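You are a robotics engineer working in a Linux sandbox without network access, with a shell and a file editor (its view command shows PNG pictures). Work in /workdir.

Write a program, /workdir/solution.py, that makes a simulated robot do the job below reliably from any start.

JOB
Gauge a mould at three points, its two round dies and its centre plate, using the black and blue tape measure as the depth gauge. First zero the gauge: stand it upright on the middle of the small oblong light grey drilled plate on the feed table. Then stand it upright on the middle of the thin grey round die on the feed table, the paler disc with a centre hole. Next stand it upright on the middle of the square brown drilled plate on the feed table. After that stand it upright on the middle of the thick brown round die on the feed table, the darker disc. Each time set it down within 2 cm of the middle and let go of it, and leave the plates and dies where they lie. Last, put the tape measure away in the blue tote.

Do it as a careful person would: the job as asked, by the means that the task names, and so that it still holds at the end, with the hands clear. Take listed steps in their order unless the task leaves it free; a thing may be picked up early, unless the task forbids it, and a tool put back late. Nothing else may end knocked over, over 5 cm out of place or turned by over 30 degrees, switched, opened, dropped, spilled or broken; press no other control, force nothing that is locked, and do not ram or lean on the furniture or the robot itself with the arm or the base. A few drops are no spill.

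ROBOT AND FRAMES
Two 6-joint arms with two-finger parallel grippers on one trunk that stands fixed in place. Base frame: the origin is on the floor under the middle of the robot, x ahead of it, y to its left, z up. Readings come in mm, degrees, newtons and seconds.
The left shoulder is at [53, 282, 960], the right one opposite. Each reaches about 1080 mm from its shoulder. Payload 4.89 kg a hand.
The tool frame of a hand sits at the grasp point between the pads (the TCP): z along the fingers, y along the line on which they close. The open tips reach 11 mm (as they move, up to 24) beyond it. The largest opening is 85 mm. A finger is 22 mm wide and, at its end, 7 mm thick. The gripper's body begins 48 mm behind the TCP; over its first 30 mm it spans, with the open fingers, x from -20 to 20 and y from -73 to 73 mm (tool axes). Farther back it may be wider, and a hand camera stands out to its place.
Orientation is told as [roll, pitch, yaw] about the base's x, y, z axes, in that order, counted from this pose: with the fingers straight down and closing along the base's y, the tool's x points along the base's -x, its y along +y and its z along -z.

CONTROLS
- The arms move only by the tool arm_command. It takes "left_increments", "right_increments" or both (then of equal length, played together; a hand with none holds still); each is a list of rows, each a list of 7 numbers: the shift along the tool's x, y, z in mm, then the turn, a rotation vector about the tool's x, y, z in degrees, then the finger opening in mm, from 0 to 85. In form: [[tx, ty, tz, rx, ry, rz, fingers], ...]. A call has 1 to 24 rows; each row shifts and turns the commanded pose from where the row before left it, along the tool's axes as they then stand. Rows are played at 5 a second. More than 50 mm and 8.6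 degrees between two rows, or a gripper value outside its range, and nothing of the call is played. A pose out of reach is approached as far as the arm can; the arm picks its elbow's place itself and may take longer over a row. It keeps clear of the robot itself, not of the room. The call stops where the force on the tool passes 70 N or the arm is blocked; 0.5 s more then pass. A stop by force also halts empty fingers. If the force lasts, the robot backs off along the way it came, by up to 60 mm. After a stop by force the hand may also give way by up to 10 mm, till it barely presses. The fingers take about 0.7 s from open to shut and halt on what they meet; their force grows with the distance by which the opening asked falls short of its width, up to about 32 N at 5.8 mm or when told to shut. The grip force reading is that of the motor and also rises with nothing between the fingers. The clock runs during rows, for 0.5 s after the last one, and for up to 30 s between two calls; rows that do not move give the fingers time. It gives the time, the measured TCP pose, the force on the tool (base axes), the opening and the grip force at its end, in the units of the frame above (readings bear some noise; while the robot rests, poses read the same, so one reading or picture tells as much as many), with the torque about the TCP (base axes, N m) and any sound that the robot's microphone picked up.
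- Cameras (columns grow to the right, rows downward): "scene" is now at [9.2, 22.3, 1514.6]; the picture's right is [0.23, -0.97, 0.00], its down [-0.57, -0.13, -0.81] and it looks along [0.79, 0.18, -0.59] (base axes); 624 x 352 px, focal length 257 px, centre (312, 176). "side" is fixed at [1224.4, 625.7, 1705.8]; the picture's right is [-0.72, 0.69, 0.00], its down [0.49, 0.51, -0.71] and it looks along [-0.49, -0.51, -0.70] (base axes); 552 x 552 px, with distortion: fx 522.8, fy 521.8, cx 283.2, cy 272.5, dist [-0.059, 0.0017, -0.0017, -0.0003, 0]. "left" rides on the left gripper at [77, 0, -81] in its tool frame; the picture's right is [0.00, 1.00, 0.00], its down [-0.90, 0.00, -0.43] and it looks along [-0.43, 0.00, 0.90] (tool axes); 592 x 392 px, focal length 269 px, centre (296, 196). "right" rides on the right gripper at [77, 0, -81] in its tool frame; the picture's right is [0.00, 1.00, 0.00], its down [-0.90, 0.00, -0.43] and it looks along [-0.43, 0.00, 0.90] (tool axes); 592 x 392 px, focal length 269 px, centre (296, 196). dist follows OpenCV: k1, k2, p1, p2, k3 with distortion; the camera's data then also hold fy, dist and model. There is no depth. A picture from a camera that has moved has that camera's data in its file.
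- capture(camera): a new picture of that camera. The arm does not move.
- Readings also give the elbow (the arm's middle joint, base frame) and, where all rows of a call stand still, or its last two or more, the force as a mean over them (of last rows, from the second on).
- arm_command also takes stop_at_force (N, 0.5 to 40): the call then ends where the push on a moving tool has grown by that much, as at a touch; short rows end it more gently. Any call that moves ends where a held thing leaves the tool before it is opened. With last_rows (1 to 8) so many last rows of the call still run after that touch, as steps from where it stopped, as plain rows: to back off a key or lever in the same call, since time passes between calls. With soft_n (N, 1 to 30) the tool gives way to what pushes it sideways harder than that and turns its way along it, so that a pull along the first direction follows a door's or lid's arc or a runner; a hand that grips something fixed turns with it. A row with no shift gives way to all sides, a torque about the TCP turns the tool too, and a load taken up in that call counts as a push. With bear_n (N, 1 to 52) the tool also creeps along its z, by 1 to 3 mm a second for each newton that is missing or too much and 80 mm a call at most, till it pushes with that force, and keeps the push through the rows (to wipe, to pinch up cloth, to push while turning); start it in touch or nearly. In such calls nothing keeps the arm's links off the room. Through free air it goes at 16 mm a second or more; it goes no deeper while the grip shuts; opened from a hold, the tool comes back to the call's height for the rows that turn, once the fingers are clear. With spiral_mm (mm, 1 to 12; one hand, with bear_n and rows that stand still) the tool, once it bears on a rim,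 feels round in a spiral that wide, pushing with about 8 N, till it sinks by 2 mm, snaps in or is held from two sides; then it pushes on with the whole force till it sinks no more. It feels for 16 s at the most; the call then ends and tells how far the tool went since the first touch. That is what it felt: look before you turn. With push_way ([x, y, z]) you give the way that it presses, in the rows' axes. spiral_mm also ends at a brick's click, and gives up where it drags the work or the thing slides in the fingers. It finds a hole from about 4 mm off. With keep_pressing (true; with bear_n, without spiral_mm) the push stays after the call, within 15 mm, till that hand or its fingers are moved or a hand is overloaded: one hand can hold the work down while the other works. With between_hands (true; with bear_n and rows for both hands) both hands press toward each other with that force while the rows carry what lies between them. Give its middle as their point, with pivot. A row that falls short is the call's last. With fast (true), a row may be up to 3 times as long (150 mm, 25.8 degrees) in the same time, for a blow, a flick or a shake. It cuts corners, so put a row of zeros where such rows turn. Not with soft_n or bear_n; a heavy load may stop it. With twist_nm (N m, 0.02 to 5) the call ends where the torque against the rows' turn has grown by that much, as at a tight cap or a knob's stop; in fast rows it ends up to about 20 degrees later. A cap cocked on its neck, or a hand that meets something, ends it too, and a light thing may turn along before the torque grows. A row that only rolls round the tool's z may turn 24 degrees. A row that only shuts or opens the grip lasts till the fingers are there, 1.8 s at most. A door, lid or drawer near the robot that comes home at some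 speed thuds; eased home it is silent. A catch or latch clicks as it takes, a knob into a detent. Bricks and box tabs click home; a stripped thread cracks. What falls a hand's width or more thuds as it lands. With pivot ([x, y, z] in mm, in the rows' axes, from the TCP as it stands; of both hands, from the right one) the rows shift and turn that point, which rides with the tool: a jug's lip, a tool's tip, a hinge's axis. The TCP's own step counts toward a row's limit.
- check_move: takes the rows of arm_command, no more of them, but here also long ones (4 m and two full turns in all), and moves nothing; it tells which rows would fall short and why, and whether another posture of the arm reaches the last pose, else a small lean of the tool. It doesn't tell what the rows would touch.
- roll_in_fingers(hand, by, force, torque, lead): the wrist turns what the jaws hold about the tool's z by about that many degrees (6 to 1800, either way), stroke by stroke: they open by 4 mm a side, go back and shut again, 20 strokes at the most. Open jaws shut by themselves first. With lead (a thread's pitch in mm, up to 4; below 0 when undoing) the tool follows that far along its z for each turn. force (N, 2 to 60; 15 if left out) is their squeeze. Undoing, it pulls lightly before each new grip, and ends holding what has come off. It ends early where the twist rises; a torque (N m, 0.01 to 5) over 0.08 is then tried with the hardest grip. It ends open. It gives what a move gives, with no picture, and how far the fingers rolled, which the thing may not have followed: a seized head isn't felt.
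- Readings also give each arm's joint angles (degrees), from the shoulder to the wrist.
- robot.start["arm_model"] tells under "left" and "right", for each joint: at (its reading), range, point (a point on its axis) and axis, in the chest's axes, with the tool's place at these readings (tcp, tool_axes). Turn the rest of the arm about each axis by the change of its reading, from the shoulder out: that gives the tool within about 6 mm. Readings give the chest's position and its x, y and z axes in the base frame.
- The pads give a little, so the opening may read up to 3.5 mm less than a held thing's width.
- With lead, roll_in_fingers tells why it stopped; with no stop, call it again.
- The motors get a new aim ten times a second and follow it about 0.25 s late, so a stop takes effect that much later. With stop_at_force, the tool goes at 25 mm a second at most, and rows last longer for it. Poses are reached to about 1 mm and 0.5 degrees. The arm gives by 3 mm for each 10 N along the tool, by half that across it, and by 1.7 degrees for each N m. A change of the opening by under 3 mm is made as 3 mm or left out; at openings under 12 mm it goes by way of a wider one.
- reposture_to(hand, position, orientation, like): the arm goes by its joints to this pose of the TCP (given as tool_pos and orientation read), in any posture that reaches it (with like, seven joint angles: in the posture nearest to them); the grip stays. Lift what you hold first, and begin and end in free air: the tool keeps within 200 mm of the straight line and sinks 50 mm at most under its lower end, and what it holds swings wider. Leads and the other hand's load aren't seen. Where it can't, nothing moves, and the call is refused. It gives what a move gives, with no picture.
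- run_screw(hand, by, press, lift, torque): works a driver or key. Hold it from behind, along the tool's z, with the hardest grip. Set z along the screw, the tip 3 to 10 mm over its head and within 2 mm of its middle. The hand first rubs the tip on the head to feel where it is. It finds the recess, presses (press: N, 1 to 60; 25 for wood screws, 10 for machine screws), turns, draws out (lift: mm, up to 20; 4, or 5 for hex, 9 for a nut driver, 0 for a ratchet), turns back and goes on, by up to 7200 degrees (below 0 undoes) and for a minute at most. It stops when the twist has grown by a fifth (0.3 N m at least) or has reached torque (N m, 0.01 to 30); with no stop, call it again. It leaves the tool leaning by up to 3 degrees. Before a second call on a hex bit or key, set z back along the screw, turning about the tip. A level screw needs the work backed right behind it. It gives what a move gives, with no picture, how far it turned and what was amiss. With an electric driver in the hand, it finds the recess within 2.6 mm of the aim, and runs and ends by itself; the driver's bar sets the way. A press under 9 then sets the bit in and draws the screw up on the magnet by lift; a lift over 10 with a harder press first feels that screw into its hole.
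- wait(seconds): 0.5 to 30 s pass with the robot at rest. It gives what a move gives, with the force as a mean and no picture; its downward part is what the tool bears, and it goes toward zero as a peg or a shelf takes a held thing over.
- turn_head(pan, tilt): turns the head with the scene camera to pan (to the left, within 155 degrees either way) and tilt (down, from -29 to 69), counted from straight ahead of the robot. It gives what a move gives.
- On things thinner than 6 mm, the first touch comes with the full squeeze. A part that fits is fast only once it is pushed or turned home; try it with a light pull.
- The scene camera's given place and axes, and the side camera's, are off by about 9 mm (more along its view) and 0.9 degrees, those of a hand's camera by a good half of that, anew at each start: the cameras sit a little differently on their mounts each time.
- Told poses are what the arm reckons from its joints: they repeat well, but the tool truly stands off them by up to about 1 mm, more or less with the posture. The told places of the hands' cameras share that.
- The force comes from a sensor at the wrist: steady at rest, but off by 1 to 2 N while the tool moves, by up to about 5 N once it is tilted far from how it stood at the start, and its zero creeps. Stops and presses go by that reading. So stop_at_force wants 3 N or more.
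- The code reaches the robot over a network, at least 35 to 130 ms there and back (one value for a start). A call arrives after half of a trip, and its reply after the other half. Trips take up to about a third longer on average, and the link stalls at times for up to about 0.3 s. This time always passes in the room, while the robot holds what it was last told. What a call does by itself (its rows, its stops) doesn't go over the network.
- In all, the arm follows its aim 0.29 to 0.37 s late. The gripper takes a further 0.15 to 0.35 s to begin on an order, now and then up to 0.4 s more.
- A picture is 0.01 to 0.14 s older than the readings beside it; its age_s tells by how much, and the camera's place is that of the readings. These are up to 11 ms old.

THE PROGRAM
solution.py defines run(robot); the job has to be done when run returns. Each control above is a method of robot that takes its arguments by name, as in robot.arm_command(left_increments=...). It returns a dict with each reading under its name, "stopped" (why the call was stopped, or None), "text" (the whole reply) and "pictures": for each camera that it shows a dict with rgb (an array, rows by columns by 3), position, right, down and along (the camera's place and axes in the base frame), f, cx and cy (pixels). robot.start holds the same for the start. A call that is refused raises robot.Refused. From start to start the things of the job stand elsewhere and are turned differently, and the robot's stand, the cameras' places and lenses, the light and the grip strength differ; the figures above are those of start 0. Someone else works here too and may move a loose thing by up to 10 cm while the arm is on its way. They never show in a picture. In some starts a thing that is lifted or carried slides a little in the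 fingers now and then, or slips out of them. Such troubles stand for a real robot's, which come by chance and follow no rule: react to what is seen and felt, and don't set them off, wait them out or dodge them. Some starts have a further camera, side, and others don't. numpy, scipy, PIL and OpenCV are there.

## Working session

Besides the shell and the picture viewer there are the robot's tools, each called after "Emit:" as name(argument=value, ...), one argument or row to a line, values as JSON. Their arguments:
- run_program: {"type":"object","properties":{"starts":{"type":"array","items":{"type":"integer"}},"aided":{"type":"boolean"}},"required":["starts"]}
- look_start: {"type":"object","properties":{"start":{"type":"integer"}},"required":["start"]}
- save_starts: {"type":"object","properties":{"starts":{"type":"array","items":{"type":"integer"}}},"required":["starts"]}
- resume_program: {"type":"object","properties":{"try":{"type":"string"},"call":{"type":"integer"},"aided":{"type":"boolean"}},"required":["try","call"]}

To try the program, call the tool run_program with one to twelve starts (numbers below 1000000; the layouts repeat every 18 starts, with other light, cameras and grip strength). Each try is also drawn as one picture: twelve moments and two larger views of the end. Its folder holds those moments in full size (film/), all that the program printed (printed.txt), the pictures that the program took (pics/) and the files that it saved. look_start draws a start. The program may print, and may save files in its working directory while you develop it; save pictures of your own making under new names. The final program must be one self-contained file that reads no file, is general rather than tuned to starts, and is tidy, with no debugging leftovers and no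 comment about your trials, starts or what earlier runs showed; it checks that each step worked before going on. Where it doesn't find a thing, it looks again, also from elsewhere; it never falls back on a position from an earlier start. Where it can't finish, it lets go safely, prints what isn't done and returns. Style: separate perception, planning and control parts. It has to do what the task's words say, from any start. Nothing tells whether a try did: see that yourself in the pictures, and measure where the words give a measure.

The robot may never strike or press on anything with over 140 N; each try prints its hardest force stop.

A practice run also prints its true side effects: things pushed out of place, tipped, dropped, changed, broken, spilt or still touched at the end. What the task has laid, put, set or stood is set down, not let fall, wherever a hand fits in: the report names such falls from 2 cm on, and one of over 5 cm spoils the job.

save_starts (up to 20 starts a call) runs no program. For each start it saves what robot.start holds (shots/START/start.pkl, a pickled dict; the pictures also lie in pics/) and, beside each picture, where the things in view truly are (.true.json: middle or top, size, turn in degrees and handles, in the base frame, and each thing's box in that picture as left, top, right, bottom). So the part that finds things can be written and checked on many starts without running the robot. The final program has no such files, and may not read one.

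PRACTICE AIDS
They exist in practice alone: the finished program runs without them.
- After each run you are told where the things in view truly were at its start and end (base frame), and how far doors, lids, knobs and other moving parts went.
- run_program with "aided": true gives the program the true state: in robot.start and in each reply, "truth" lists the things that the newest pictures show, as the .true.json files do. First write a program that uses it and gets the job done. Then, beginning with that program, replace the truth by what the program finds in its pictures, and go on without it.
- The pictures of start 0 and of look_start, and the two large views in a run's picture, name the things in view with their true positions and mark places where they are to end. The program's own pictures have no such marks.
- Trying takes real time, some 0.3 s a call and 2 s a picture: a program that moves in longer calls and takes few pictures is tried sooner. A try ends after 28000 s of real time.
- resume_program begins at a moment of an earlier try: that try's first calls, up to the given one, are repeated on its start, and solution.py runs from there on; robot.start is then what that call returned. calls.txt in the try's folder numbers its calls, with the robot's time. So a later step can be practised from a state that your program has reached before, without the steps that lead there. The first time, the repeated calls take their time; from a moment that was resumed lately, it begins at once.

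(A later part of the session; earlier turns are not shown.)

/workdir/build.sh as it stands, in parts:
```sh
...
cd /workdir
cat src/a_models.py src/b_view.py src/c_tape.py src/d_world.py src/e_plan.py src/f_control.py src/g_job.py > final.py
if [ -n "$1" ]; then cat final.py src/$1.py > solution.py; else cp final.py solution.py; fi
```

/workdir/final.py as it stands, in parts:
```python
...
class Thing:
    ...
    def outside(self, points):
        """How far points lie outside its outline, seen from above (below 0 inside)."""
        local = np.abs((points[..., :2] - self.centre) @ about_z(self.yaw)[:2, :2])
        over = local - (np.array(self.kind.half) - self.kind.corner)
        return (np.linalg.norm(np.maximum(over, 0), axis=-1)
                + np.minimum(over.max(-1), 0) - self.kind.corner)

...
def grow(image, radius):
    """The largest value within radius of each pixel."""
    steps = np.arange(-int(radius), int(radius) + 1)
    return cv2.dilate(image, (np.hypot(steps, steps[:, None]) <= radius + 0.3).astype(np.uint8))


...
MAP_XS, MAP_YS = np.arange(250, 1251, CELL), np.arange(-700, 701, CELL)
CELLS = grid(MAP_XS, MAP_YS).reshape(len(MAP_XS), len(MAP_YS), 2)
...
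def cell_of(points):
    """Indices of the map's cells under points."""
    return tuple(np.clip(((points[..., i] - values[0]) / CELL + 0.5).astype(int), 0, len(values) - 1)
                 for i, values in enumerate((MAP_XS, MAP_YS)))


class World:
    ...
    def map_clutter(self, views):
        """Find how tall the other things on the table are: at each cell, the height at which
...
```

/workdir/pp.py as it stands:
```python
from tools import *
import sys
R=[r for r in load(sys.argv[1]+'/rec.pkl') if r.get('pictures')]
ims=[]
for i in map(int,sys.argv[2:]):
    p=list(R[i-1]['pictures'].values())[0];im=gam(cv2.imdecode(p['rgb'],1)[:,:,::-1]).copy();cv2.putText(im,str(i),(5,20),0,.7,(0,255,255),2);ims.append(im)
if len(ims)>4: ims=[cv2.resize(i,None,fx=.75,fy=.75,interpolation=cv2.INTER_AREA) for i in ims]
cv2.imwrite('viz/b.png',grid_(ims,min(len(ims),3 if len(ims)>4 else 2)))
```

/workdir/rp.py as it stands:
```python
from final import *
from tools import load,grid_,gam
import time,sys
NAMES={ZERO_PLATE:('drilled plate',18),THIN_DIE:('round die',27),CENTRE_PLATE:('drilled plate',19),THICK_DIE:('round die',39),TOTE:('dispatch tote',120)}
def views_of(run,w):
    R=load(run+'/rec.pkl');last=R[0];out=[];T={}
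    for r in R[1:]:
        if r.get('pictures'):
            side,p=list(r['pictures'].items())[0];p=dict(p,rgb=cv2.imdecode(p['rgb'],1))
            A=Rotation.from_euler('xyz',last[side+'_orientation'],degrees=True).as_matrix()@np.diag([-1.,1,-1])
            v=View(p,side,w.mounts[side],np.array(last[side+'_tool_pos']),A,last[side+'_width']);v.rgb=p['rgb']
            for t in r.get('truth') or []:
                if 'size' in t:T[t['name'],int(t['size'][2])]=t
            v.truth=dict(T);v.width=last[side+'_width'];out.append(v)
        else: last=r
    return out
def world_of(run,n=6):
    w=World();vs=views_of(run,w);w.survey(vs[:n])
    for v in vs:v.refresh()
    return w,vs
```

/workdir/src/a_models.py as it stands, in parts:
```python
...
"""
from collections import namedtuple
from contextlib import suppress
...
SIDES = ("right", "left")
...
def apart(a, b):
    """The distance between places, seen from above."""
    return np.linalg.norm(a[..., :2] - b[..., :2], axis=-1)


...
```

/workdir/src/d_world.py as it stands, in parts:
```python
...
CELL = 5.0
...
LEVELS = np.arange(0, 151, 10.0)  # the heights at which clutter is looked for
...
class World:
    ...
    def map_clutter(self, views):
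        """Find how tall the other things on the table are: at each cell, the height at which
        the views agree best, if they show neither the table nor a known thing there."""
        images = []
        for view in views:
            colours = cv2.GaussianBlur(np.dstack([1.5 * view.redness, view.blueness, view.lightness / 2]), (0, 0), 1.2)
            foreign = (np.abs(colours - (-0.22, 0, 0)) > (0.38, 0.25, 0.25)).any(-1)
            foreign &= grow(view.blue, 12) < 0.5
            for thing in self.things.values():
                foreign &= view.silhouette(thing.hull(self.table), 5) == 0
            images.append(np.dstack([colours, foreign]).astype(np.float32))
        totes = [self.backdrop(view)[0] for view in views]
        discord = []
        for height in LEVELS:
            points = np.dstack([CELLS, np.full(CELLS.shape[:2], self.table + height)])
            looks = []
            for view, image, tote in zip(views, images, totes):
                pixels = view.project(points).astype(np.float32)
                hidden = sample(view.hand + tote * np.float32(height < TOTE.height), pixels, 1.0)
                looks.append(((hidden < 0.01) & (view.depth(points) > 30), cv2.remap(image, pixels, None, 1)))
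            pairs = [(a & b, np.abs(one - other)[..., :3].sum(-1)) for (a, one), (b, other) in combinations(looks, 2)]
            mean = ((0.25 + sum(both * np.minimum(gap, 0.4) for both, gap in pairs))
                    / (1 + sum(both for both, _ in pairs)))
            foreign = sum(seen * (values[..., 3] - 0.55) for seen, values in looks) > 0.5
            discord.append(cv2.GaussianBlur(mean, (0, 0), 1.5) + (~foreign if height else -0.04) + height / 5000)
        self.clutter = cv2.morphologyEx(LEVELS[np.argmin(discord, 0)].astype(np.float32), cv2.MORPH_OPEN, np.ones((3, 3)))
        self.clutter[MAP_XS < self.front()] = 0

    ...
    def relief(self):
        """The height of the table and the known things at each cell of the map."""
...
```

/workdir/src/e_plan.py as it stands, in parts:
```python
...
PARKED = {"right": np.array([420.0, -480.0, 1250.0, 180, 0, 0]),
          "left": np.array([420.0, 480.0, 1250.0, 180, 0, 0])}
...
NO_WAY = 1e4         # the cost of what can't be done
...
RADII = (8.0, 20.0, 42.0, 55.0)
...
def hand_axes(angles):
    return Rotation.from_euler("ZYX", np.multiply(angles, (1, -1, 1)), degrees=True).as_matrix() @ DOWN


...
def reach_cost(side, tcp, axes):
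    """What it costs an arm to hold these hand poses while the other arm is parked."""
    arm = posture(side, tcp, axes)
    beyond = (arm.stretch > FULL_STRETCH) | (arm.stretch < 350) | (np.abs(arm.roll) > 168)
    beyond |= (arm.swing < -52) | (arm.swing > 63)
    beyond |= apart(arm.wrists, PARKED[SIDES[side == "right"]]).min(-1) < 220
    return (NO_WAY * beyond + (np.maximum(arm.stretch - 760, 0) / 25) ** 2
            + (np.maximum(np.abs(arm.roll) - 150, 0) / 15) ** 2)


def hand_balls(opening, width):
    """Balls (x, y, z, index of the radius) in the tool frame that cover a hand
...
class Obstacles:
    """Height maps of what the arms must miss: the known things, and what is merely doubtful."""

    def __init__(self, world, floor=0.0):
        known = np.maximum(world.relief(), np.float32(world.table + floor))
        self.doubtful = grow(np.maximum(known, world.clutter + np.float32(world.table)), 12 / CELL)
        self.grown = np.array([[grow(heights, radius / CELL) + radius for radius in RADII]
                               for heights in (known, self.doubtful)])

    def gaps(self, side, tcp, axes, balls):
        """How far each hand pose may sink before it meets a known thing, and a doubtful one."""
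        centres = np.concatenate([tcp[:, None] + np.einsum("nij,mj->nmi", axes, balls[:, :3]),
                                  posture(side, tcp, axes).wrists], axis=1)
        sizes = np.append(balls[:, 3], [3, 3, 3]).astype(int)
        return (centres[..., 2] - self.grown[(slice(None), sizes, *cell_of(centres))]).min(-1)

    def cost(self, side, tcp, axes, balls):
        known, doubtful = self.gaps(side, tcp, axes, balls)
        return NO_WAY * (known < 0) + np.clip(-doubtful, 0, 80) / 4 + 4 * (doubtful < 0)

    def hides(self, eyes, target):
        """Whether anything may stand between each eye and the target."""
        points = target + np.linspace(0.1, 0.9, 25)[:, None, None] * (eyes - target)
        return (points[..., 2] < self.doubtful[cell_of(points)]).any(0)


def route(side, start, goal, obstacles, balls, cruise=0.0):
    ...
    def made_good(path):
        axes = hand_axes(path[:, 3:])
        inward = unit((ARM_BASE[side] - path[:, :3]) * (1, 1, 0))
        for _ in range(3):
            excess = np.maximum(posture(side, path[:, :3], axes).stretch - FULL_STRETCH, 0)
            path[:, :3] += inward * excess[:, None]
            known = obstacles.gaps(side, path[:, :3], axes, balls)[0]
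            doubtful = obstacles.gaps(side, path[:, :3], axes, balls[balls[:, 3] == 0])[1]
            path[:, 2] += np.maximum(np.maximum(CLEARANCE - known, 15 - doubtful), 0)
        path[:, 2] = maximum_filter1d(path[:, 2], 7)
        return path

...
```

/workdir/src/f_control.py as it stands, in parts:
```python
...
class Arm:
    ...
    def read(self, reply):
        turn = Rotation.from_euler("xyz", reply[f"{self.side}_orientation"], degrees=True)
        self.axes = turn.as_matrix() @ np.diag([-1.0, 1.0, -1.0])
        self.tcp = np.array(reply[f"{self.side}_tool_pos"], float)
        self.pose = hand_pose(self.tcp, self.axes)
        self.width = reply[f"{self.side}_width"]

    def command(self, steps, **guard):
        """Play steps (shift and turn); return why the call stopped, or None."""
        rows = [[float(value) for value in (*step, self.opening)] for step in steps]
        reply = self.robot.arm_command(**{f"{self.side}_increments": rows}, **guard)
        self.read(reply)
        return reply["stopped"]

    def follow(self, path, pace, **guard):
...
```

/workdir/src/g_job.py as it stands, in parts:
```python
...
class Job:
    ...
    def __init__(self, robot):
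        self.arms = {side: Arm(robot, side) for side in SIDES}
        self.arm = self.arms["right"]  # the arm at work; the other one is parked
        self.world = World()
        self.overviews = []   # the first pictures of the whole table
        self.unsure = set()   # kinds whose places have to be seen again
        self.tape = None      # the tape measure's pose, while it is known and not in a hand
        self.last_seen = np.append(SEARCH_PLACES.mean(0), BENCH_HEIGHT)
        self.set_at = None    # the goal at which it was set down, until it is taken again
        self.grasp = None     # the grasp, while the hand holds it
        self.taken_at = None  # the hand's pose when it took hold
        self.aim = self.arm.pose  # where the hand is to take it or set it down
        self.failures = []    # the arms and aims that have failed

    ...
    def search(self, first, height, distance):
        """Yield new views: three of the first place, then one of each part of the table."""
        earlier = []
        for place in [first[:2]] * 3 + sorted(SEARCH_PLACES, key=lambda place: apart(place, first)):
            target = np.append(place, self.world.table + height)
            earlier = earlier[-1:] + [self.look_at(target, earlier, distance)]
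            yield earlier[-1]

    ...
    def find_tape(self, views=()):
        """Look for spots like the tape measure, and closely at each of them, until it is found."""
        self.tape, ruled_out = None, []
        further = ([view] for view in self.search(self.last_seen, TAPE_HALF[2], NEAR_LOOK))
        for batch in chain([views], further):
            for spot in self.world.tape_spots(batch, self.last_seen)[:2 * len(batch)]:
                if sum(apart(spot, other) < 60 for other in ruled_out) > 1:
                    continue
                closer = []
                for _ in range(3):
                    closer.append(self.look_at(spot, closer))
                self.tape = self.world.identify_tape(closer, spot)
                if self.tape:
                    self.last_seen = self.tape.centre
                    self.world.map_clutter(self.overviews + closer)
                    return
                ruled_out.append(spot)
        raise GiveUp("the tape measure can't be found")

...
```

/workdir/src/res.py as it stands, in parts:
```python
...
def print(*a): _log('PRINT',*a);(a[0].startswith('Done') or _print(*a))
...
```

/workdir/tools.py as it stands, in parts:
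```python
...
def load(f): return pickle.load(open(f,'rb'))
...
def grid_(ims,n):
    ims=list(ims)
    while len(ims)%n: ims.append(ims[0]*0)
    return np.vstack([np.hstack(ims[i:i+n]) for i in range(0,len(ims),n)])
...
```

View /workdir/viz/b.png

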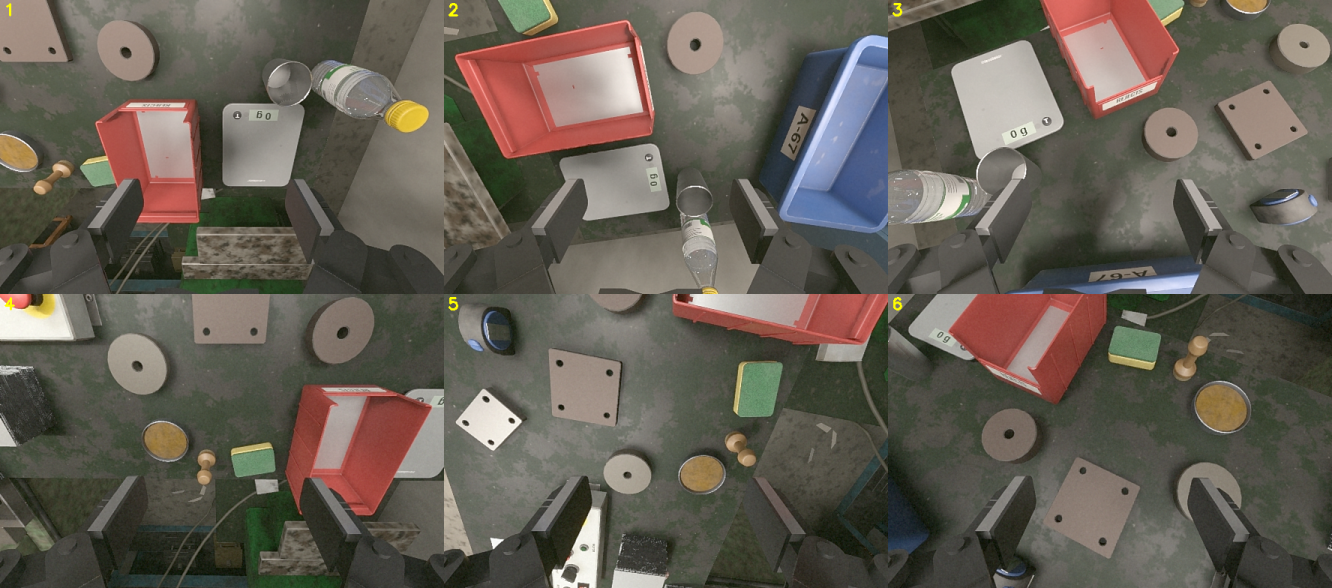

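```bash
cd /workdir && python pp.py runs/012_start35 22 23 24 27 28 29; cat tools.py; ls shots | tr '\n' ' '; python - <<'E'
import json,glob
for f in sorted(glob.glob('/workdir/shots/17/pics/*.true.json')):
    print(f)
    d=json.load(open(f))
    L=d if isinstance(d,list) else d.get('things',d)
    for t in L: print('  ',{k:v for k,v in t.items() if k not in('box',)})
E
```

```text
import pickle,glob,cv2,numpy as np
def proj(pic,P):
    d=np.array(P)-pic['position'];z=d@pic['along']
    return pic['cx']+pic['f']*(d@pic['right'])/z,pic['cy']+pic['f']*(d@pic['down'])/z,z
def load(f): return pickle.load(open(f,'rb'))
def tr(d,name,h=None):
    return [t for t in d['truth'] if t['name']==name and (h is None or int(t['size'][2])==h)][0]
def ortho(pic,c,yaw,half,res):
    a,b=np.meshgrid(np.arange(-half,half,res),-np.arange(-half,half,res));y=np.radians(yaw)
    P=np.array(c)+a[...,None]*np.array([np.cos(y),np.sin(y),0])+b[...,None]*np.array([-np.sin(y),np.cos(y),0])
    u,v,_=proj(pic,P)
    return cv2.remap(pic['rgb'][:,:,::-1].copy(),u.astype('f4'),v.astype('f4'),cv2.INTER_CUBIC)
def grid_(ims,n):
    ims=list(ims)
    while len(ims)%n: ims.append(ims[0]*0)
    return np.vstack([np.hstack(ims[i:i+n]) for i in range(0,len(ims),n)])
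def gam(im): return np.clip((im/255.)**.7*280,0,255).astype('u1')
0 1 10 11 12 13 14 15 16 17 2 3 4 5 6 7 8 9 /workdir/shots/17/pics/000_left.true.json
   {'name': 'tape measure', 'centre': [496.0, -68.0, 813.0], 'size': [72.0, 32.0, 67.0], 'yaw': -90.0, 'tilt': 1, 'foot_top_z': [780.0, 847.0]}
   {'name': 'drilled plate', 'centre': [454.0, -237.0, 789.0], 'size': [84.0, 108.0, 18.0], 'yaw': -40.0, 'tilt': 0, 'foot_top_z': [780.0, 798.0]}
   {'name': 'round die', 'centre': [738.0, -306.0, 794.0], 'size': [106.0, 106.0, 27.0], 'yaw': -175.0, 'tilt': 0, 'foot_top_z': [780.0, 807.0]}
   {'name': 'drilled plate', 'centre': [640.0, -140.0, 789.0], 'size': [123.0, 123.0, 19.0], 'yaw': -90.0, 'tilt': 0, 'foot_top_z': [780.0, 799.0]}
   {'name': 'round die', 'centre': [684.0, 40.0, 800.0], 'size': [95.0, 95.0, 39.0], 'yaw': 43.0, 'tilt': 0, 'foot_top_z': [780.0, 819.0]}
   {'name': 'dispatch tote', 'centre': [443.0, 243.0, 840.0], 'size': [300.0, 200.0, 120.0], 'yaw': 70.0, 'tilt': 0, 'foot_top_z': [780.0, 900.0]}
   {'name': 'emergency stop knob', 'centre': [635.0, -420.0, 869.0], 'handles': [[635.0, -420.0, 870.0]], 'moves': 'slides', 'axis': [0.0, 0.0, -1.0], 'now': 0.0, 'shut_open': [0.0, 8.0]}
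   {'name': 'start button', 'centre': [620.0, -485.0, 852.0], 'moves': 'slides', 'axis': [0.0, 0.0, -1.0], 'now': -0.0, 'shut_open': [0.0, 5.0]}
   {'name': 'stop button', 'centre': [620.0, -535.0, 852.0], 'moves': 'slides', 'axis': [0.0, 0.0, -1.0], 'now': -0.0, 'shut_open': [0.0, 5.0]}
   {'name': 'lid', 'centre': [730.0, 405.0, 990.0], 'size': [32.0, 32.0, 13.0], 'yaw': -90.0, 'tilt': 0, 'foot_top_z': [983.0, 996.0]}
   {'name': 'mode selector', 'centre': [630.0, -600.0, 854.0], 'handles': [[630.0, -600.0, 861.0]], 'moves': 'turns', 'axis': [0.0, 0.0, 1.0], 'pivot': [630.0, -600.0, 840.0], 'now': 0.0, 'shut_open': [0.0, 60.0]}
/workdir/shots/17/pics/000_right.true.json
   {'name': 'tape measure', 'centre': [496.0, -68.0, 813.0], 'size': [72.0, 32.0, 67.0], 'yaw': -90.0, 'tilt': 1, 'foot_top_z': [780.0, 847.0]}
   {'name': 'drilled plate', 'centre': [454.0, -237.0, 789.0], 'size': [84.0, 108.0, 18.0], 'yaw': -40.0, 'tilt': 0, 'foot_top_z': [780.0, 798.0]}
   {'name': 'round die', 'centre': [738.0, -306.0, 794.0], 'size': [106.0, 106.0, 27.0], 'yaw': -175.0, 'tilt': 0, 'foot_top_z': [780.0, 807.0]}
   {'name': 'drilled plate', 'centre': [640.0, -140.0, 789.0], 'size': [123.0, 123.0, 19.0], 'yaw': -90.0, 'tilt': 0, 'foot_top_z': [780.0, 799.0]}
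   {'name': 'round die', 'centre': [684.0, 40.0, 800.0], 'size': [95.0, 95.0, 39.0], 'yaw': 43.0, 'tilt': 0, 'foot_top_z': [780.0, 819.0]}
   {'name': 'dispatch tote', 'centre': [443.0, 243.0, 840.0], 'size': [300.0, 200.0, 120.0], 'yaw': 70.0, 'tilt': 0, 'foot_top_z': [780.0, 900.0]}
   {'name': 'emergency stop knob', 'centre': [635.0, -420.0, 869.0], 'handles': [[635.0, -420.0, 870.0]], 'moves': 'slides', 'axis': [0.0, 0.0, -1.0], 'now': 0.0, 'shut_open': [0.0, 8.0]}
   {'name': 'start button', 'centre': [620.0, -485.0, 852.0], 'moves': 'slides', 'axis': [0.0, 0.0, -1.0], 'now': -0.0, 'shut_open': [0.0, 5.0]}
   {'name': 'stop button', 'centre': [620.0, -535.0, 852.0], 'moves': 'slides', 'axis': [0.0, 0.0, -1.0], 'now': -0.0, 'shut_open': [0.0, 5.0]}
   {'name': 'lid', 'centre': [730.0, 405.0, 990.0], 'size': [32.0, 32.0, 13.0], 'yaw': -90.0, 'tilt': 0, 'foot_top_z': [983.0, 996.0]}
   {'name': 'mode selector', 'centre': [630.0, -600.0, 854.0], 'handles': [[630.0, -600.0, 861.0]], 'moves': 'turns', 'axis': [0.0, 0.0, 1.0], 'pivot': [630.0, -600.0, 840.0], 'now': 0.0, 'shut_open': [0.0, 60.0]}
/workdir/shots/17/pics/000_scene.true.json
   {'name': 'tape measure', 'centre': [496.0, -68.0, 813.0], 'size': [72.0, 32.0, 67.0], 'yaw': -90.0, 'tilt': 1, 'foot_top_z': [780.0, 847.0]}
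   {'name': 'drilled plate', 'centre': [454.0, -237.0, 789.0], 'size': [84.0, 108.0, 18.0], 'yaw': -40.0, 'tilt': 0, 'foot_top_z': [780.0, 798.0]}
   {'name': 'round die', 'centre': [738.0, -306.0, 794.0], 'size': [106.0, 106.0, 27.0], 'yaw': -175.0, 'tilt': 0, 'foot_top_z': [780.0, 807.0]}
   {'name': 'drilled plate', 'centre': [640.0, -140.0, 789.0], 'size': [123.0, 123.0, 19.0], 'yaw': -90.0, 'tilt': 0, 'foot_top_z': [780.0, 799.0]}
   {'name': 'round die', 'centre': [684.0, 40.0, 800.0], 'size': [95.0, 95.0, 39.0], 'yaw': 43.0, 'tilt': 0, 'foot_top_z': [780.0, 819.0]}
   {'name': 'dispatch tote', 'centre': [443.0, 243.0, 840.0], 'size': [300.0, 200.0, 120.0], 'yaw': 70.0, 'tilt': 0, 'foot_top_z': [780.0, 900.0]}
   {'name': 'emergency stop knob', 'centre': [635.0, -420.0, 869.0], 'handles': [[635.0, -420.0, 870.0]], 'moves': 'slides', 'axis': [0.0, 0.0, -1.0], 'now': 0.0, 'shut_open': [0.0, 8.0]}
   {'name': 'start button', 'centre': [620.0, -485.0, 852.0], 'moves': 'slides', 'axis': [0.0, 0.0, -1.0], 'now': -0.0, 'shut_open': [0.0, 5.0]}
   {'name': 'stop button', 'centre': [620.0, -535.0, 852.0], 'moves': 'slides', 'axis': [0.0, 0.0, -1.0], 'now': -0.0, 'shut_open': [0.0, 5.0]}
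   {'name': 'lid', 'centre': [730.0, 405.0, 990.0], 'size': [32.0, 32.0, 13.0], 'yaw': -90.0, 'tilt': 0, 'foot_top_z': [983.0, 996.0]}
   {'name': 'mode selector', 'centre': [630.0, -600.0, 854.0], 'handles': [[630.0, -600.0, 861.0]], 'moves': 'turns', 'axis': [0.0, 0.0, 1.0], 'pivot': [630.0, -600.0, 840.0], 'now': 0.0, 'shut_open': [0.0, 60.0]}
/workdir/shots/17/pics/000_side.true.json
   {'name': 'tape measure', 'centre': [496.0, -68.0, 813.0], 'size': [72.0, 32.0, 67.0], 'yaw': -90.0, 'tilt': 1, 'foot_top_z': [780.0, 847.0]}
   {'name': 'drilled plate', 'centre': [454.0, -237.0, 789.0], 'size': [84.0, 108.0, 18.0], 'yaw': -40.0, 'tilt': 0, 'foot_top_z': [780.0, 798.0]}
   {'name': 'round die', 'centre': [738.0, -306.0, 794.0], 'size': [106.0, 106.0, 27.0], 'yaw': -175.0, 'tilt': 0, 'foot_top_z': [780.0, 807.0]}
   {'name': 'drilled plate', 'centre': [640.0, -140.0, 789.0], 'size': [123.0, 123.0, 19.0], 'yaw': -90.0, 'tilt': 0, 'foot_top_z': [780.0, 799.0]}
   {'name': 'round die', 'centre': [684.0, 40.0, 800.0], 'size': [95.0, 95.0, 39.0], 'yaw': 43.0, 'tilt': 0, 'foot_top_z': [780.0, 819.0]}
   {'name': 'dispatch tote', 'centre': [443.0, 243.0, 840.0], 'size': [300.0, 200.0, 120.0], 'yaw': 70.0, 'tilt': 0, 'foot_top_z': [780.0, 900.0]}
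   {'name': 'emergency stop knob', 'centre': [635.0, -420.0, 869.0], 'handles': [[635.0, -420.0, 870.0]], 'moves': 'slides', 'axis': [0.0, 0.0, -1.0], 'now': 0.0, 'shut_open': [0.0, 8.0]}
   {'name': 'start button', 'centre': [620.0, -485.0, 852.0], 'moves': 'slides', 'axis': [0.0, 0.0, -1.0], 'now': -0.0, 'shut_open': [0.0, 5.0]}
   {'name': 'stop button', 'centre': [620.0, -535.0, 852.0], 'moves': 'slides', 'axis': [0.0, 0.0, -1.0], 'now': -0.0, 'shut_open': [0.0, 5.0]}
   {'name': 'lid', 'centre': [730.0, 405.0, 990.0], 'size': [32.0, 32.0, 13.0], 'yaw': -90.0, 'tilt': 0, 'foot_top_z': [983.0, 996.0]}
   {'name': 'mode selector', 'centre': [630.0, -600.0, 854.0], 'handles': [[630.0, -600.0, 861.0]], 'moves': 'turns', 'axis': [0.0, 0.0, 1.0], 'pivot': [630.0, -600.0, 840.0], 'now': 0.0, 'shut_open': [0.0, 60.0]}
```

View /workdir/viz/b.png

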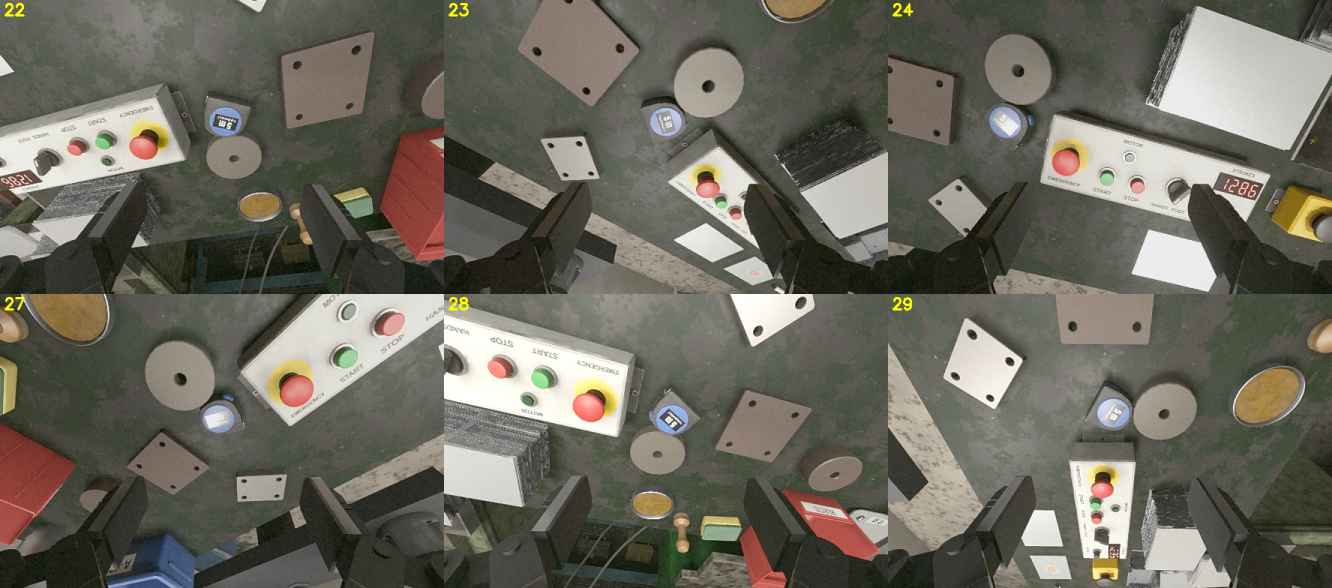

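```bash
cd /workdir && cat > t17.py <<'E'
from rp import *
w,vs=world_of('runs/012_start35')
ims=[]
for idx in ([21,22,23],[26,27,28],[31,32,33]):
    t=time.time();w.map_clutter(vs[:6]+[vs[i] for i in idx]);print(time.time()-t)
    im=cv2.applyColorMap(np.clip(w.clutter*1.6,0,255).astype('u1')[::-1,::-1],cv2.COLORMAP_JET)
    im=cv2.resize(im,None,fx=2,fy=2,interpolation=0)
    for p in [(635,-420),(650,-302)]:
        i,j=cell_of(np.array(p,float));cv2.circle(im,(int(2*(len(MAP_YS)-1-j)),int(2*(len(MAP_XS)-1-i))),4,(255,255,255),1)
    ims.append(im)
    ob=Obstacles(w)
    for pose in ([654.1, -303.6, 802.1, -29.2, -30.0, 0.0],[655.2, -304.7, 801.2, 151.2, 40.0, 0.0],[648.0, -300.6, 802.7, -28.6, 20.0, 0.0]):
        pose=np.array([pose]);print(ob.gaps('right',pose[:,:3],hand_axes(pose[:,3:]),hand_balls(85,72)).ravel())
cv2.imwrite('viz/a.png',grid_(ims,2))
E
python t17.py; grep "stop" runs/012_start35/log.txt | sed -n 2,8p | cut -c1-200
```

```text
1.3064444065093994
[  4.65943754 -25.00339389]
[  3.43060852 -29.56939148]
[5.36179752 5.36179752]
1.299884557723999
[  4.65943754 -25.00339389]
[  3.43060852 -29.56939148]
[5.36179752 5.36179752]
1.4323201179504395
[  4.65943754 -25.00339389]
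[  3.43060852 -29.56939148]
[5.36179752 5.36179752]
 198.6 c86 p25   stop stopped in row 15 (right hand): the force on the tool changed by as much as [654.6, -303.9, 814.2] [1.2, 1.5, 0.6] 85.2
 198.6 c86 p25 PRINT On the way to the thin grey die: stopped in row 15 (right hand): the force on the tool changed by as much as was asked; the commanded pose now lies on the row's line, as far along
 229.9 c101 p30   stop stopped in row 13 (right hand): the force on the tool changed by as much as [656.3, -304.6, 820.5] [1.0, 2.6, 1.4] 85.2
 229.9 c101 p30 PRINT On the way to the thin grey die: stopped in row 13 (right hand): the force on the tool changed by as much as was asked; the commanded pose now lies on the row's line, as far alon
 269.9 c118 p35   stop stopped in row 14 (right hand): the force on the tool changed by as much as [655.0, -303.3, 813.9] [0.7, 1.5, -0.1] 85.2
 269.9 c118 p35 PRINT On the way to the thin grey die: stopped in row 14 (right hand): the force on the tool changed by as much as was asked; the commanded pose now lies on the row's line, as far alon
 322.0 c138 p40   stop stopped in row 17 (right hand): the force on the tool changed by as much as [461.5, -40.8, 802.7] [-0.9, -0.1, -1.6] 72.0
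```

View /workdir/viz/a.png

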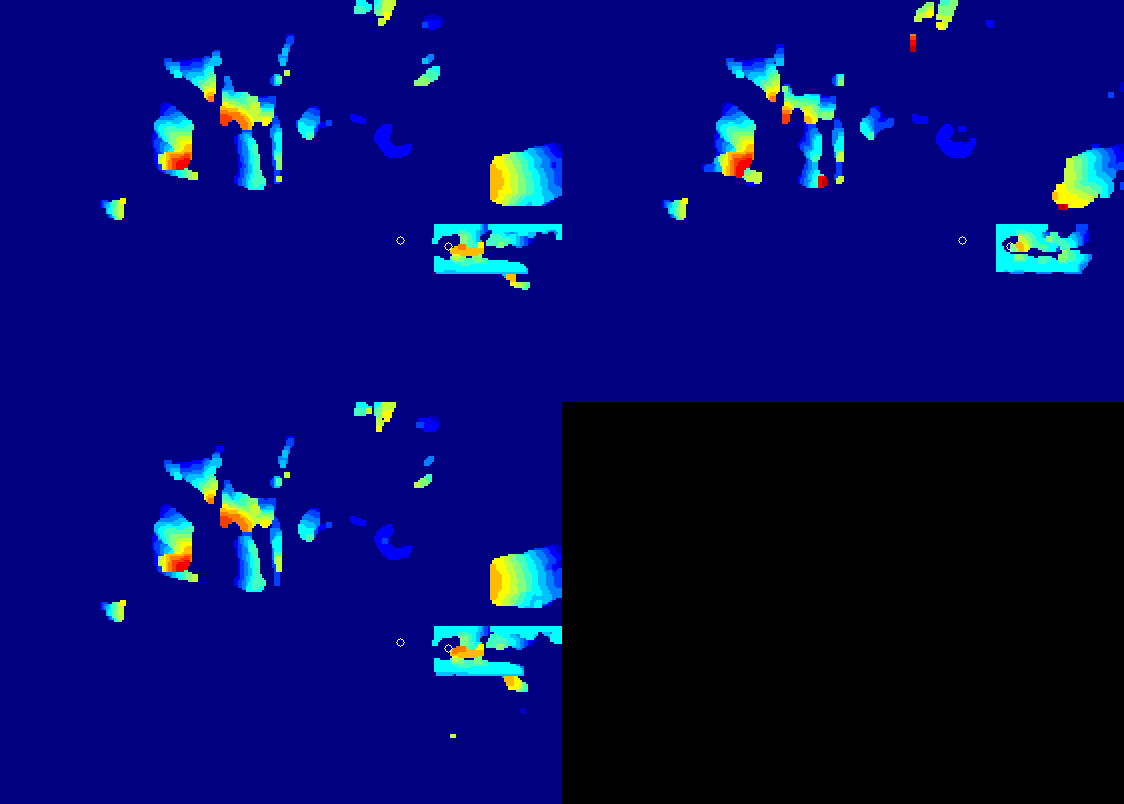

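```bash
cd /workdir && cat tp.py t16.py; ls runs/*/clutter1.npy | wc -l
```

```text
from final import *
import json,glob,time,sys
NAMES={ZERO_PLATE:('drilled plate',18),THIN_DIE:('round die',27),CENTRE_PLATE:('drilled plate',19),THICK_DIE:('round die',39),TOTE:('dispatch tote',120)}
def layout(i):
    T={}
    for f in glob.glob(f'shots/{i}/pics/*.true.json'):
        for t in json.load(open(f))['things']:
            if 'size' in t:T[t['name'],int(t['size'][2])]=t
    w=World();w.clutter[:]=0;
    for k in KINDS:
        if NAMES[k] not in T: return None,None
        t=T[NAMES[k]];w.things[k]=Thing(k,np.array(t['centre'][:2]),t['yaw'])
    t=T['tape measure',67]
    return w,Tape(np.array(t['centre'])+[0,0,.5],about_z(t['yaw']))
def sim(w,tape,goals,side='right'):
    out=[];goals=list(goals)
    for _ in range(9):
        if not goals:break
        P=Planner(w,[]);m=P.move(tape,goals,side)
        if not m: out.append('NONE');break
        side=m.side;p=holding(tape,m.grasp);e=P.ending(m,p);q=holding(e,m.grasp)
        path=route(side,p,raised(q,CLEARANCE+120*(m.goals[0] is TOTE)),P.obstacles,loaded_balls(m.grasp))
        bot=max(held(x,m.grasp).bottom for x in path)-780
        st=max(posture(side,x[:3],hand_axes(x[3:])).stretch for x in (p,q))
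        out.append(f"{side[0]}{int(m.grasp.width)}{'s' if m.grasp.cost in(8,20,22) else ''} {p[3]:.0f}/{p[4]:.0f}>{path[-1,3]:.0f}/{q[4]:.0f} h{bot:.0f} s{st:.0f}"+('' if m.goals[0] is not FREE_SPOT else ' SPOT'))
        tape=e
        if m.goals[0] is not FREE_SPOT:goals.pop(0)
    return out
if __name__=='__main__':
  for i in range(18):
    w,tape=layout(i)
    if not w: print(i,'incomplete');continue
    t=time.time();o=sim(w,tape,KINDS);print(i,' | '.join(o),'%.1fs'%(time.time()-t))
from rp import *
import glob,re,json
for run in sorted(glob.glob('runs/00[789]_start*')+glob.glob('runs/01[02]_start*')):
    w=World();w.table=779.;w.clutter=np.load(run+'/clutter1.npy').astype('f4');T={}
    for r in load(run+'/rec.pkl')[:40]:
        for t in r.get('truth') or []:
            if 'size' in t:T[t['name'],int(t['size'][2])]=t
    for k in KINDS:
        t=T[NAMES[k]];w.things[k]=Thing(k,np.array(t['centre'][:2]),t['yaw'])
    O=Obstacles(w);o=[]
    for l in open(run+'/log.txt'):
        m=re.search(r'move (\w+) ([\d.]+) \d+ (\[.*\])',l)
        if m: side,wd,p=m.group(1),float(m.group(2)),np.array(json.loads(m.group(3)))
        else:
            m=re.search(r'ending (\[.*\])',l)
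            if not m: continue
            p=np.array(json.loads(m.group(1)))
        k,d=O.gaps(side,p[None,:3],hand_axes(p[None,3:]),hand_balls(min(wd+34,85),wd))[:,0]
        if d<0:o.append(f'{l.split()[1]}:{wd:.0f}:{d:.0f}({p[0]:.0f},{p[1]:.0f})')
    print(run[5:],*o)
35
```

```bash
cd /workdir && cp -r src src_bak1 && python tp.py > tp_before.txt; python - <<'E'
import re
def sub(f,a,b):
    s=open(f).read();assert s.count(a)==1,(f,a,s.count(a));open(f,'w').write(s.replace(a,b))
sub('src/e_plan.py','''    """Height maps of what the arms must miss: the known things, and what is merely doubtful."""

    def __init__(self, world, floor=0.0):
        known = np.maximum(world.relief(), np.float32(world.table + floor))
        self.doubtful = grow(np.maximum(known, world.clutter + np.float32(world.table)), 12 / CELL)
        self.grown = np.array([[grow(heights, radius / CELL) + radius for radius in RADII]
                               for heights in (known, self.doubtful)])

    def gaps(self, side, tcp, axes, balls):
        """How far each hand pose may sink before it meets a known thing, and a doubtful one."""
''','''    """Height maps of what the arms must miss, in three layers: the known things; the clutter,
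    whose shape is less sure; and all of that with a margin."""

    def __init__(self, world, floor=0.0):
        known = np.maximum(world.relief(), np.float32(world.table + floor))
        clutter = grow(world.clutter + 10 * (world.clutter > 20), 12 / CELL) + world.table
        self.doubtful = np.maximum(grow(known, 12 / CELL), clutter)
        self.grown = np.array([[grow(heights, radius / CELL) + radius for radius in RADII]
                               for heights in (known, clutter, self.doubtful)])

    def gaps(self, side, tcp, axes, balls):
        """How far each hand pose may sink before it meets each layer."""
''')
sub('src/e_plan.py','''        known, doubtful = self.gaps(side, tcp, axes, balls)
        return NO_WAY * (known < 0) + np.clip(-doubtful, 0, 80) / 4 + 4 * (doubtful < 0)
''','''        known, clutter, doubtful = self.gaps(side, tcp, axes, balls)
        return (NO_WAY * (known < 0) + np.clip(-clutter, 0, 60)
                + np.clip(-doubtful, 0, 80) / 4 + 4 * (doubtful < 0))
''')
sub('src/e_plan.py','balls[balls[:, 3] == 0])[1]','balls[balls[:, 3] == 0])[-1]')
sub('src/e_plan.py','''    beyond |= apart(arm.wrists, PARKED[SIDES[side == "right"]]).min(-1) < 220
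''','''    other = PARKED[SIDES[side == "right"]]
    clear_of_other = np.maximum((arm.wrists[..., :2] - other[:2]) * (1, -np.sign(other[1])), 0)
    beyond |= np.linalg.norm(clear_of_other, axis=-1).min(-1) < 220
''')
sub('src/d_world.py','''        self.clutter = cv2.morphologyEx(LEVELS[np.argmin(discord, 0)].astype(np.float32), cv2.MORPH_OPEN, np.ones((3, 3)))
''','''        heights = LEVELS[np.argmin(discord, 0)].astype(np.float32)
        heights = cv2.morphologyEx(heights, cv2.MORPH_OPEN, np.ones((3, 3)))
        self.clutter = cv2.morphologyEx(heights, cv2.MORPH_CLOSE, np.ones((9, 9)))
''')
sub('src/g_job.py','''        self.overviews = []   # the first pictures of the whole table
''','''        self.overviews = []   # the first pictures of the whole table
        self.close_looks = deque(maxlen=9)  # the latest pictures from round the tape measure
''')
sub('src/g_job.py','''                    self.world.map_clutter(self.overviews + closer)
''','''                    self.close_looks.extend(closer)
                    self.world.map_clutter([*self.overviews, *self.close_looks])
''')
sub('src/a_models.py','from collections import namedtuple','from collections import deque, namedtuple')
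sub('src/f_control.py','''        return reply["stopped"]
''','''        return reply["stopped"] and reply["stopped"].split(";")[0]
''')
E
./build.sh dev; python tp.py > tp_after.txt; diff <(sed 's/ [0-9.]*s$//' tp_before.txt) <(sed 's/ [0-9.]*s$//' tp_after.txt) && echo same; cat tp_after.txt
sed -i 's/w.clutter=np.load(run+.\/clutter1.npy.).astype(.f4.)/w.clutter=cv2.morphologyEx(np.load(run+"\/clutter1.npy").astype("f4"),cv2.MORPH_CLOSE,np.ones((9,9)))/; s/k,d=O.gaps/k,d,_=O.gaps/' t16.py; python t16.py
```

```text
same
0 r32 -90/20>-90/20 h60 s732 | r32 90/20>45/20 h69 s737 | r32 45/30>60/30 h69 s745 | r32 60/30>75/30 h81 s745 | l32 75/20>120/20 h166 s718 7.6s
1 r32 90/30>75/30 h60 s751 | r32 75/20>60/20 h69 s693 | r32 60/30>60/30 h69 s724 | r32 60/50>45/50 h81 s761 | l32 45/30>45/30 h166 s734 7.4s
2 r32 90/20>75/20 h60 s606 | r32 75/20>75/20 h69 s735 | r32 75/20>90/20 h69 s735 | r32 90/20>105/20 h81 s724 | r32 105/30>90/30 h166 s755 7.3s
3 r32 90/20>75/20 h60 s581 | r32 -105/20>-120/20 h69 s710 | r32 60/20>60/20 h69 s743 | r32 60/20>75/20 h81 s743 | l32 -105/20>-135/20 h166 s704 7.5s
4 r32 90/20>75/20 h60 s577 | r32 75/20>75/20 h69 s723 | r32 75/20>90/20 h69 s723 | r32 90/30>90/30 h81 s747 | l32 -90/20>-120/20 h166 s737 7.3s
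5 r32 90/30>75/30 h60 s603 | r32 75/20>75/20 h69 s672 | r32 75/20>90/20 h69 s700 | r32 90/30>90/30 h81 s740 | r32 90/30>60/30 h166 s740 7.3s
6 r32 -90/20>-105/20 h60 s727 | r32 75/20>60/20 h69 s643 | r32 60/20>75/20 h69 s710 | r32 75/30>75/30 h81 s747 | l32 -105/10>-60/10 h166 s727 7.3s
7 r32 90/20>75/20 h60 s608 | r32 75/20>75/20 h69 s712 | r32 75/30>90/30 h69 s763 | l32 -90/50>-60/50 h81 s764 | l32 -60/30>-45/30 h166 s746 7.2s
8 r32 90/20>75/20 h60 s673 | r32 75/20>75/20 h69 s606 | r32 -105/30>-45/30 h69 s747 | l32 -45/30>-45/30 h81 s756 | l32 -45/20>-60/20 h166 s728 7.5s
9 r32 90/20>75/20 h60 s606 | r32 75/20>60/20 h69 s654 | r32 60/20>75/20 h69 s692 | r32 75/30>90/30 h81 s729 | l32 -90/20>-30/20 h166 s729 7.3s
10 r32 90/20>75/20 h60 s616 | r32 75/30>60/30 h69 s745 | r32 60/30>75/30 h69 s745 | r32 75/20>45/20 h81 s748 | l32 45/20>60/20 h166 s749 7.5s
11 r32 90/20>75/20 h60 s575 | r32 75/20>75/20 h69 s626 | r32 75/20>90/20 h69 s683 | r32 90/30>90/30 h81 s743 | l32 -90/30>-45/30 h166 s729 7.4s
12 r32 90/20>75/20 h60 s654 | r32 75/20>75/20 h69 s722 | r32 75/20>75/20 h69 s728 | r32 75/40>90/40 h81 s764 | l32 -90/30>-135/30 h166 s778 7.3s
13 r32 90/20>75/20 h60 s620 | r32 -105/20>-120/20 h69 s730 | r32 60/20>90/20 h69 s719 | l32 -90/30>-75/30 h81 s741 | l32 -75/30>-45/30 h166 s741 7.4s
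14 r32 -90/20>-105/20 h60 s543 | r32 75/20>75/20 h69 s630 | r32 -105/20>-90/20 h69 s709 | r32 90/20>105/20 h81 s736 | r32 105/20>60/20 h166 s736 7.1s
15 r32 90/20>75/20 h60 s674 | r32 -105/20>-120/20 h69 s697 | r32 60/30>45/30 h69 s742 | r32 45/40>45/40 h81 s764 | l32 45/30>45/30 h166 s778 7.1s
16 r32 -90/20>-105/20 h60 s594 | r32 75/20>60/20 h69 s645 | r32 60/20>75/20 h69 s679 | r32 75/20>90/20 h81 s732 | r32 90/20>75/20 h166 s752 7.3s
17 r32 -90/20>-105/20 h60 s515 | r32 -105/20>-120/20 h69 s648 | r32 60/20>75/20 h69 s533 | r32 75/20>90/20 h81 s627 | r32 90/20>135/20 h166 s637 7.3s
007_start1 c22:32:-19(846,45) c44:32:-5(889,-228) c54:32:-52(888,-224) c76:32:-128(904,157) c89:32:-125(906,154)
007_start2
007_start4 c43:32:-13(903,-291) c74:72:-65(768,-317) c127:32:-138(903,-288)
007_start7 c42:32:-27(886,-216) c53:32:-27(887,-216) c58:32:-23(888,-41) c76:32:-132(938,104) c86:32:-132(938,106)
008_start10
008_start11 c26:32:-27(592,-245) c36:32:-27(591,-244)
008_start3
008_start4
008_start5
008_start6
008_start8
008_start9
009_start12
009_start13
009_start14
009_start16
009_start17
009_start33
009_start6 c29:32:-0(578,-132) c39:32:-0(577,-133)
010_start18
010_start19
010_start21
010_start24
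010_start27
010_start32
012_start20
012_start22
012_start23
012_start24
012_start25
012_start27 c43:32:-30(856,-304)
012_start29 c76:72:-4(772,-252)
012_start35
```

```bash
cd /workdir && cat > t18.py <<'E'
from rp import *
import re,json
ims=[]
for run in sys.argv[1:]:
    w,vs=world_of(run)
    log=open(run+'/log.txt').read()
    n=int(re.search(r'p(\d+) +identify .*yaw',log).group(1))-1
    w.map_clutter(vs[:6]+vs[n-3:n])
    O=Obstacles(w);o=[]
    for l in log.splitlines():
        m=re.search(r'move (\w+) ([\d.]+) \d+ (\[.*\])',l)
        if m: side,wd,p=m.group(1),float(m.group(2)),np.array(json.loads(m.group(3)))
        else:
            m=re.search(r'ending (\[.*\])',l)
            if not m: continue
            p=np.array(json.loads(m.group(1)))
        k,d,_=O.gaps(side,p[None,:3],hand_axes(p[None,3:]),hand_balls(min(wd+34,85),wd))[:,0]
        if d<0:o.append(f'{l.split()[1]}:{wd:.0f}:{d:.0f}({p[0]:.0f},{p[1]:.0f})')
    print(run[5:],*o,flush=True)
    im=cv2.applyColorMap(np.clip(w.clutter*1.6,0,255).astype('u1'),cv2.COLORMAP_JET)
    for t in w.things.values(): im[np.abs(t.outside(CELLS))<3]=255
    ims.append(cv2.resize(im[::-1,::-1],None,fx=1.5,fy=1.5,interpolation=0))
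cv2.imwrite('viz/a.png',grid_(ims,3))
E
python t18.py runs/008_start11 runs/012_start27 runs/009_start6 runs/007_start1 runs/007_start4 runs/007_start7 runs/012_start29 runs/012_start20 runs/009_start12
```

```text
008_start11
012_start27
009_start6
007_start1
007_start4 c74:72:-35(768,-317) c127:32:-108(903,-288) c143:32:-78(893,-285)
007_start7
012_start29
012_start20
009_start12
```

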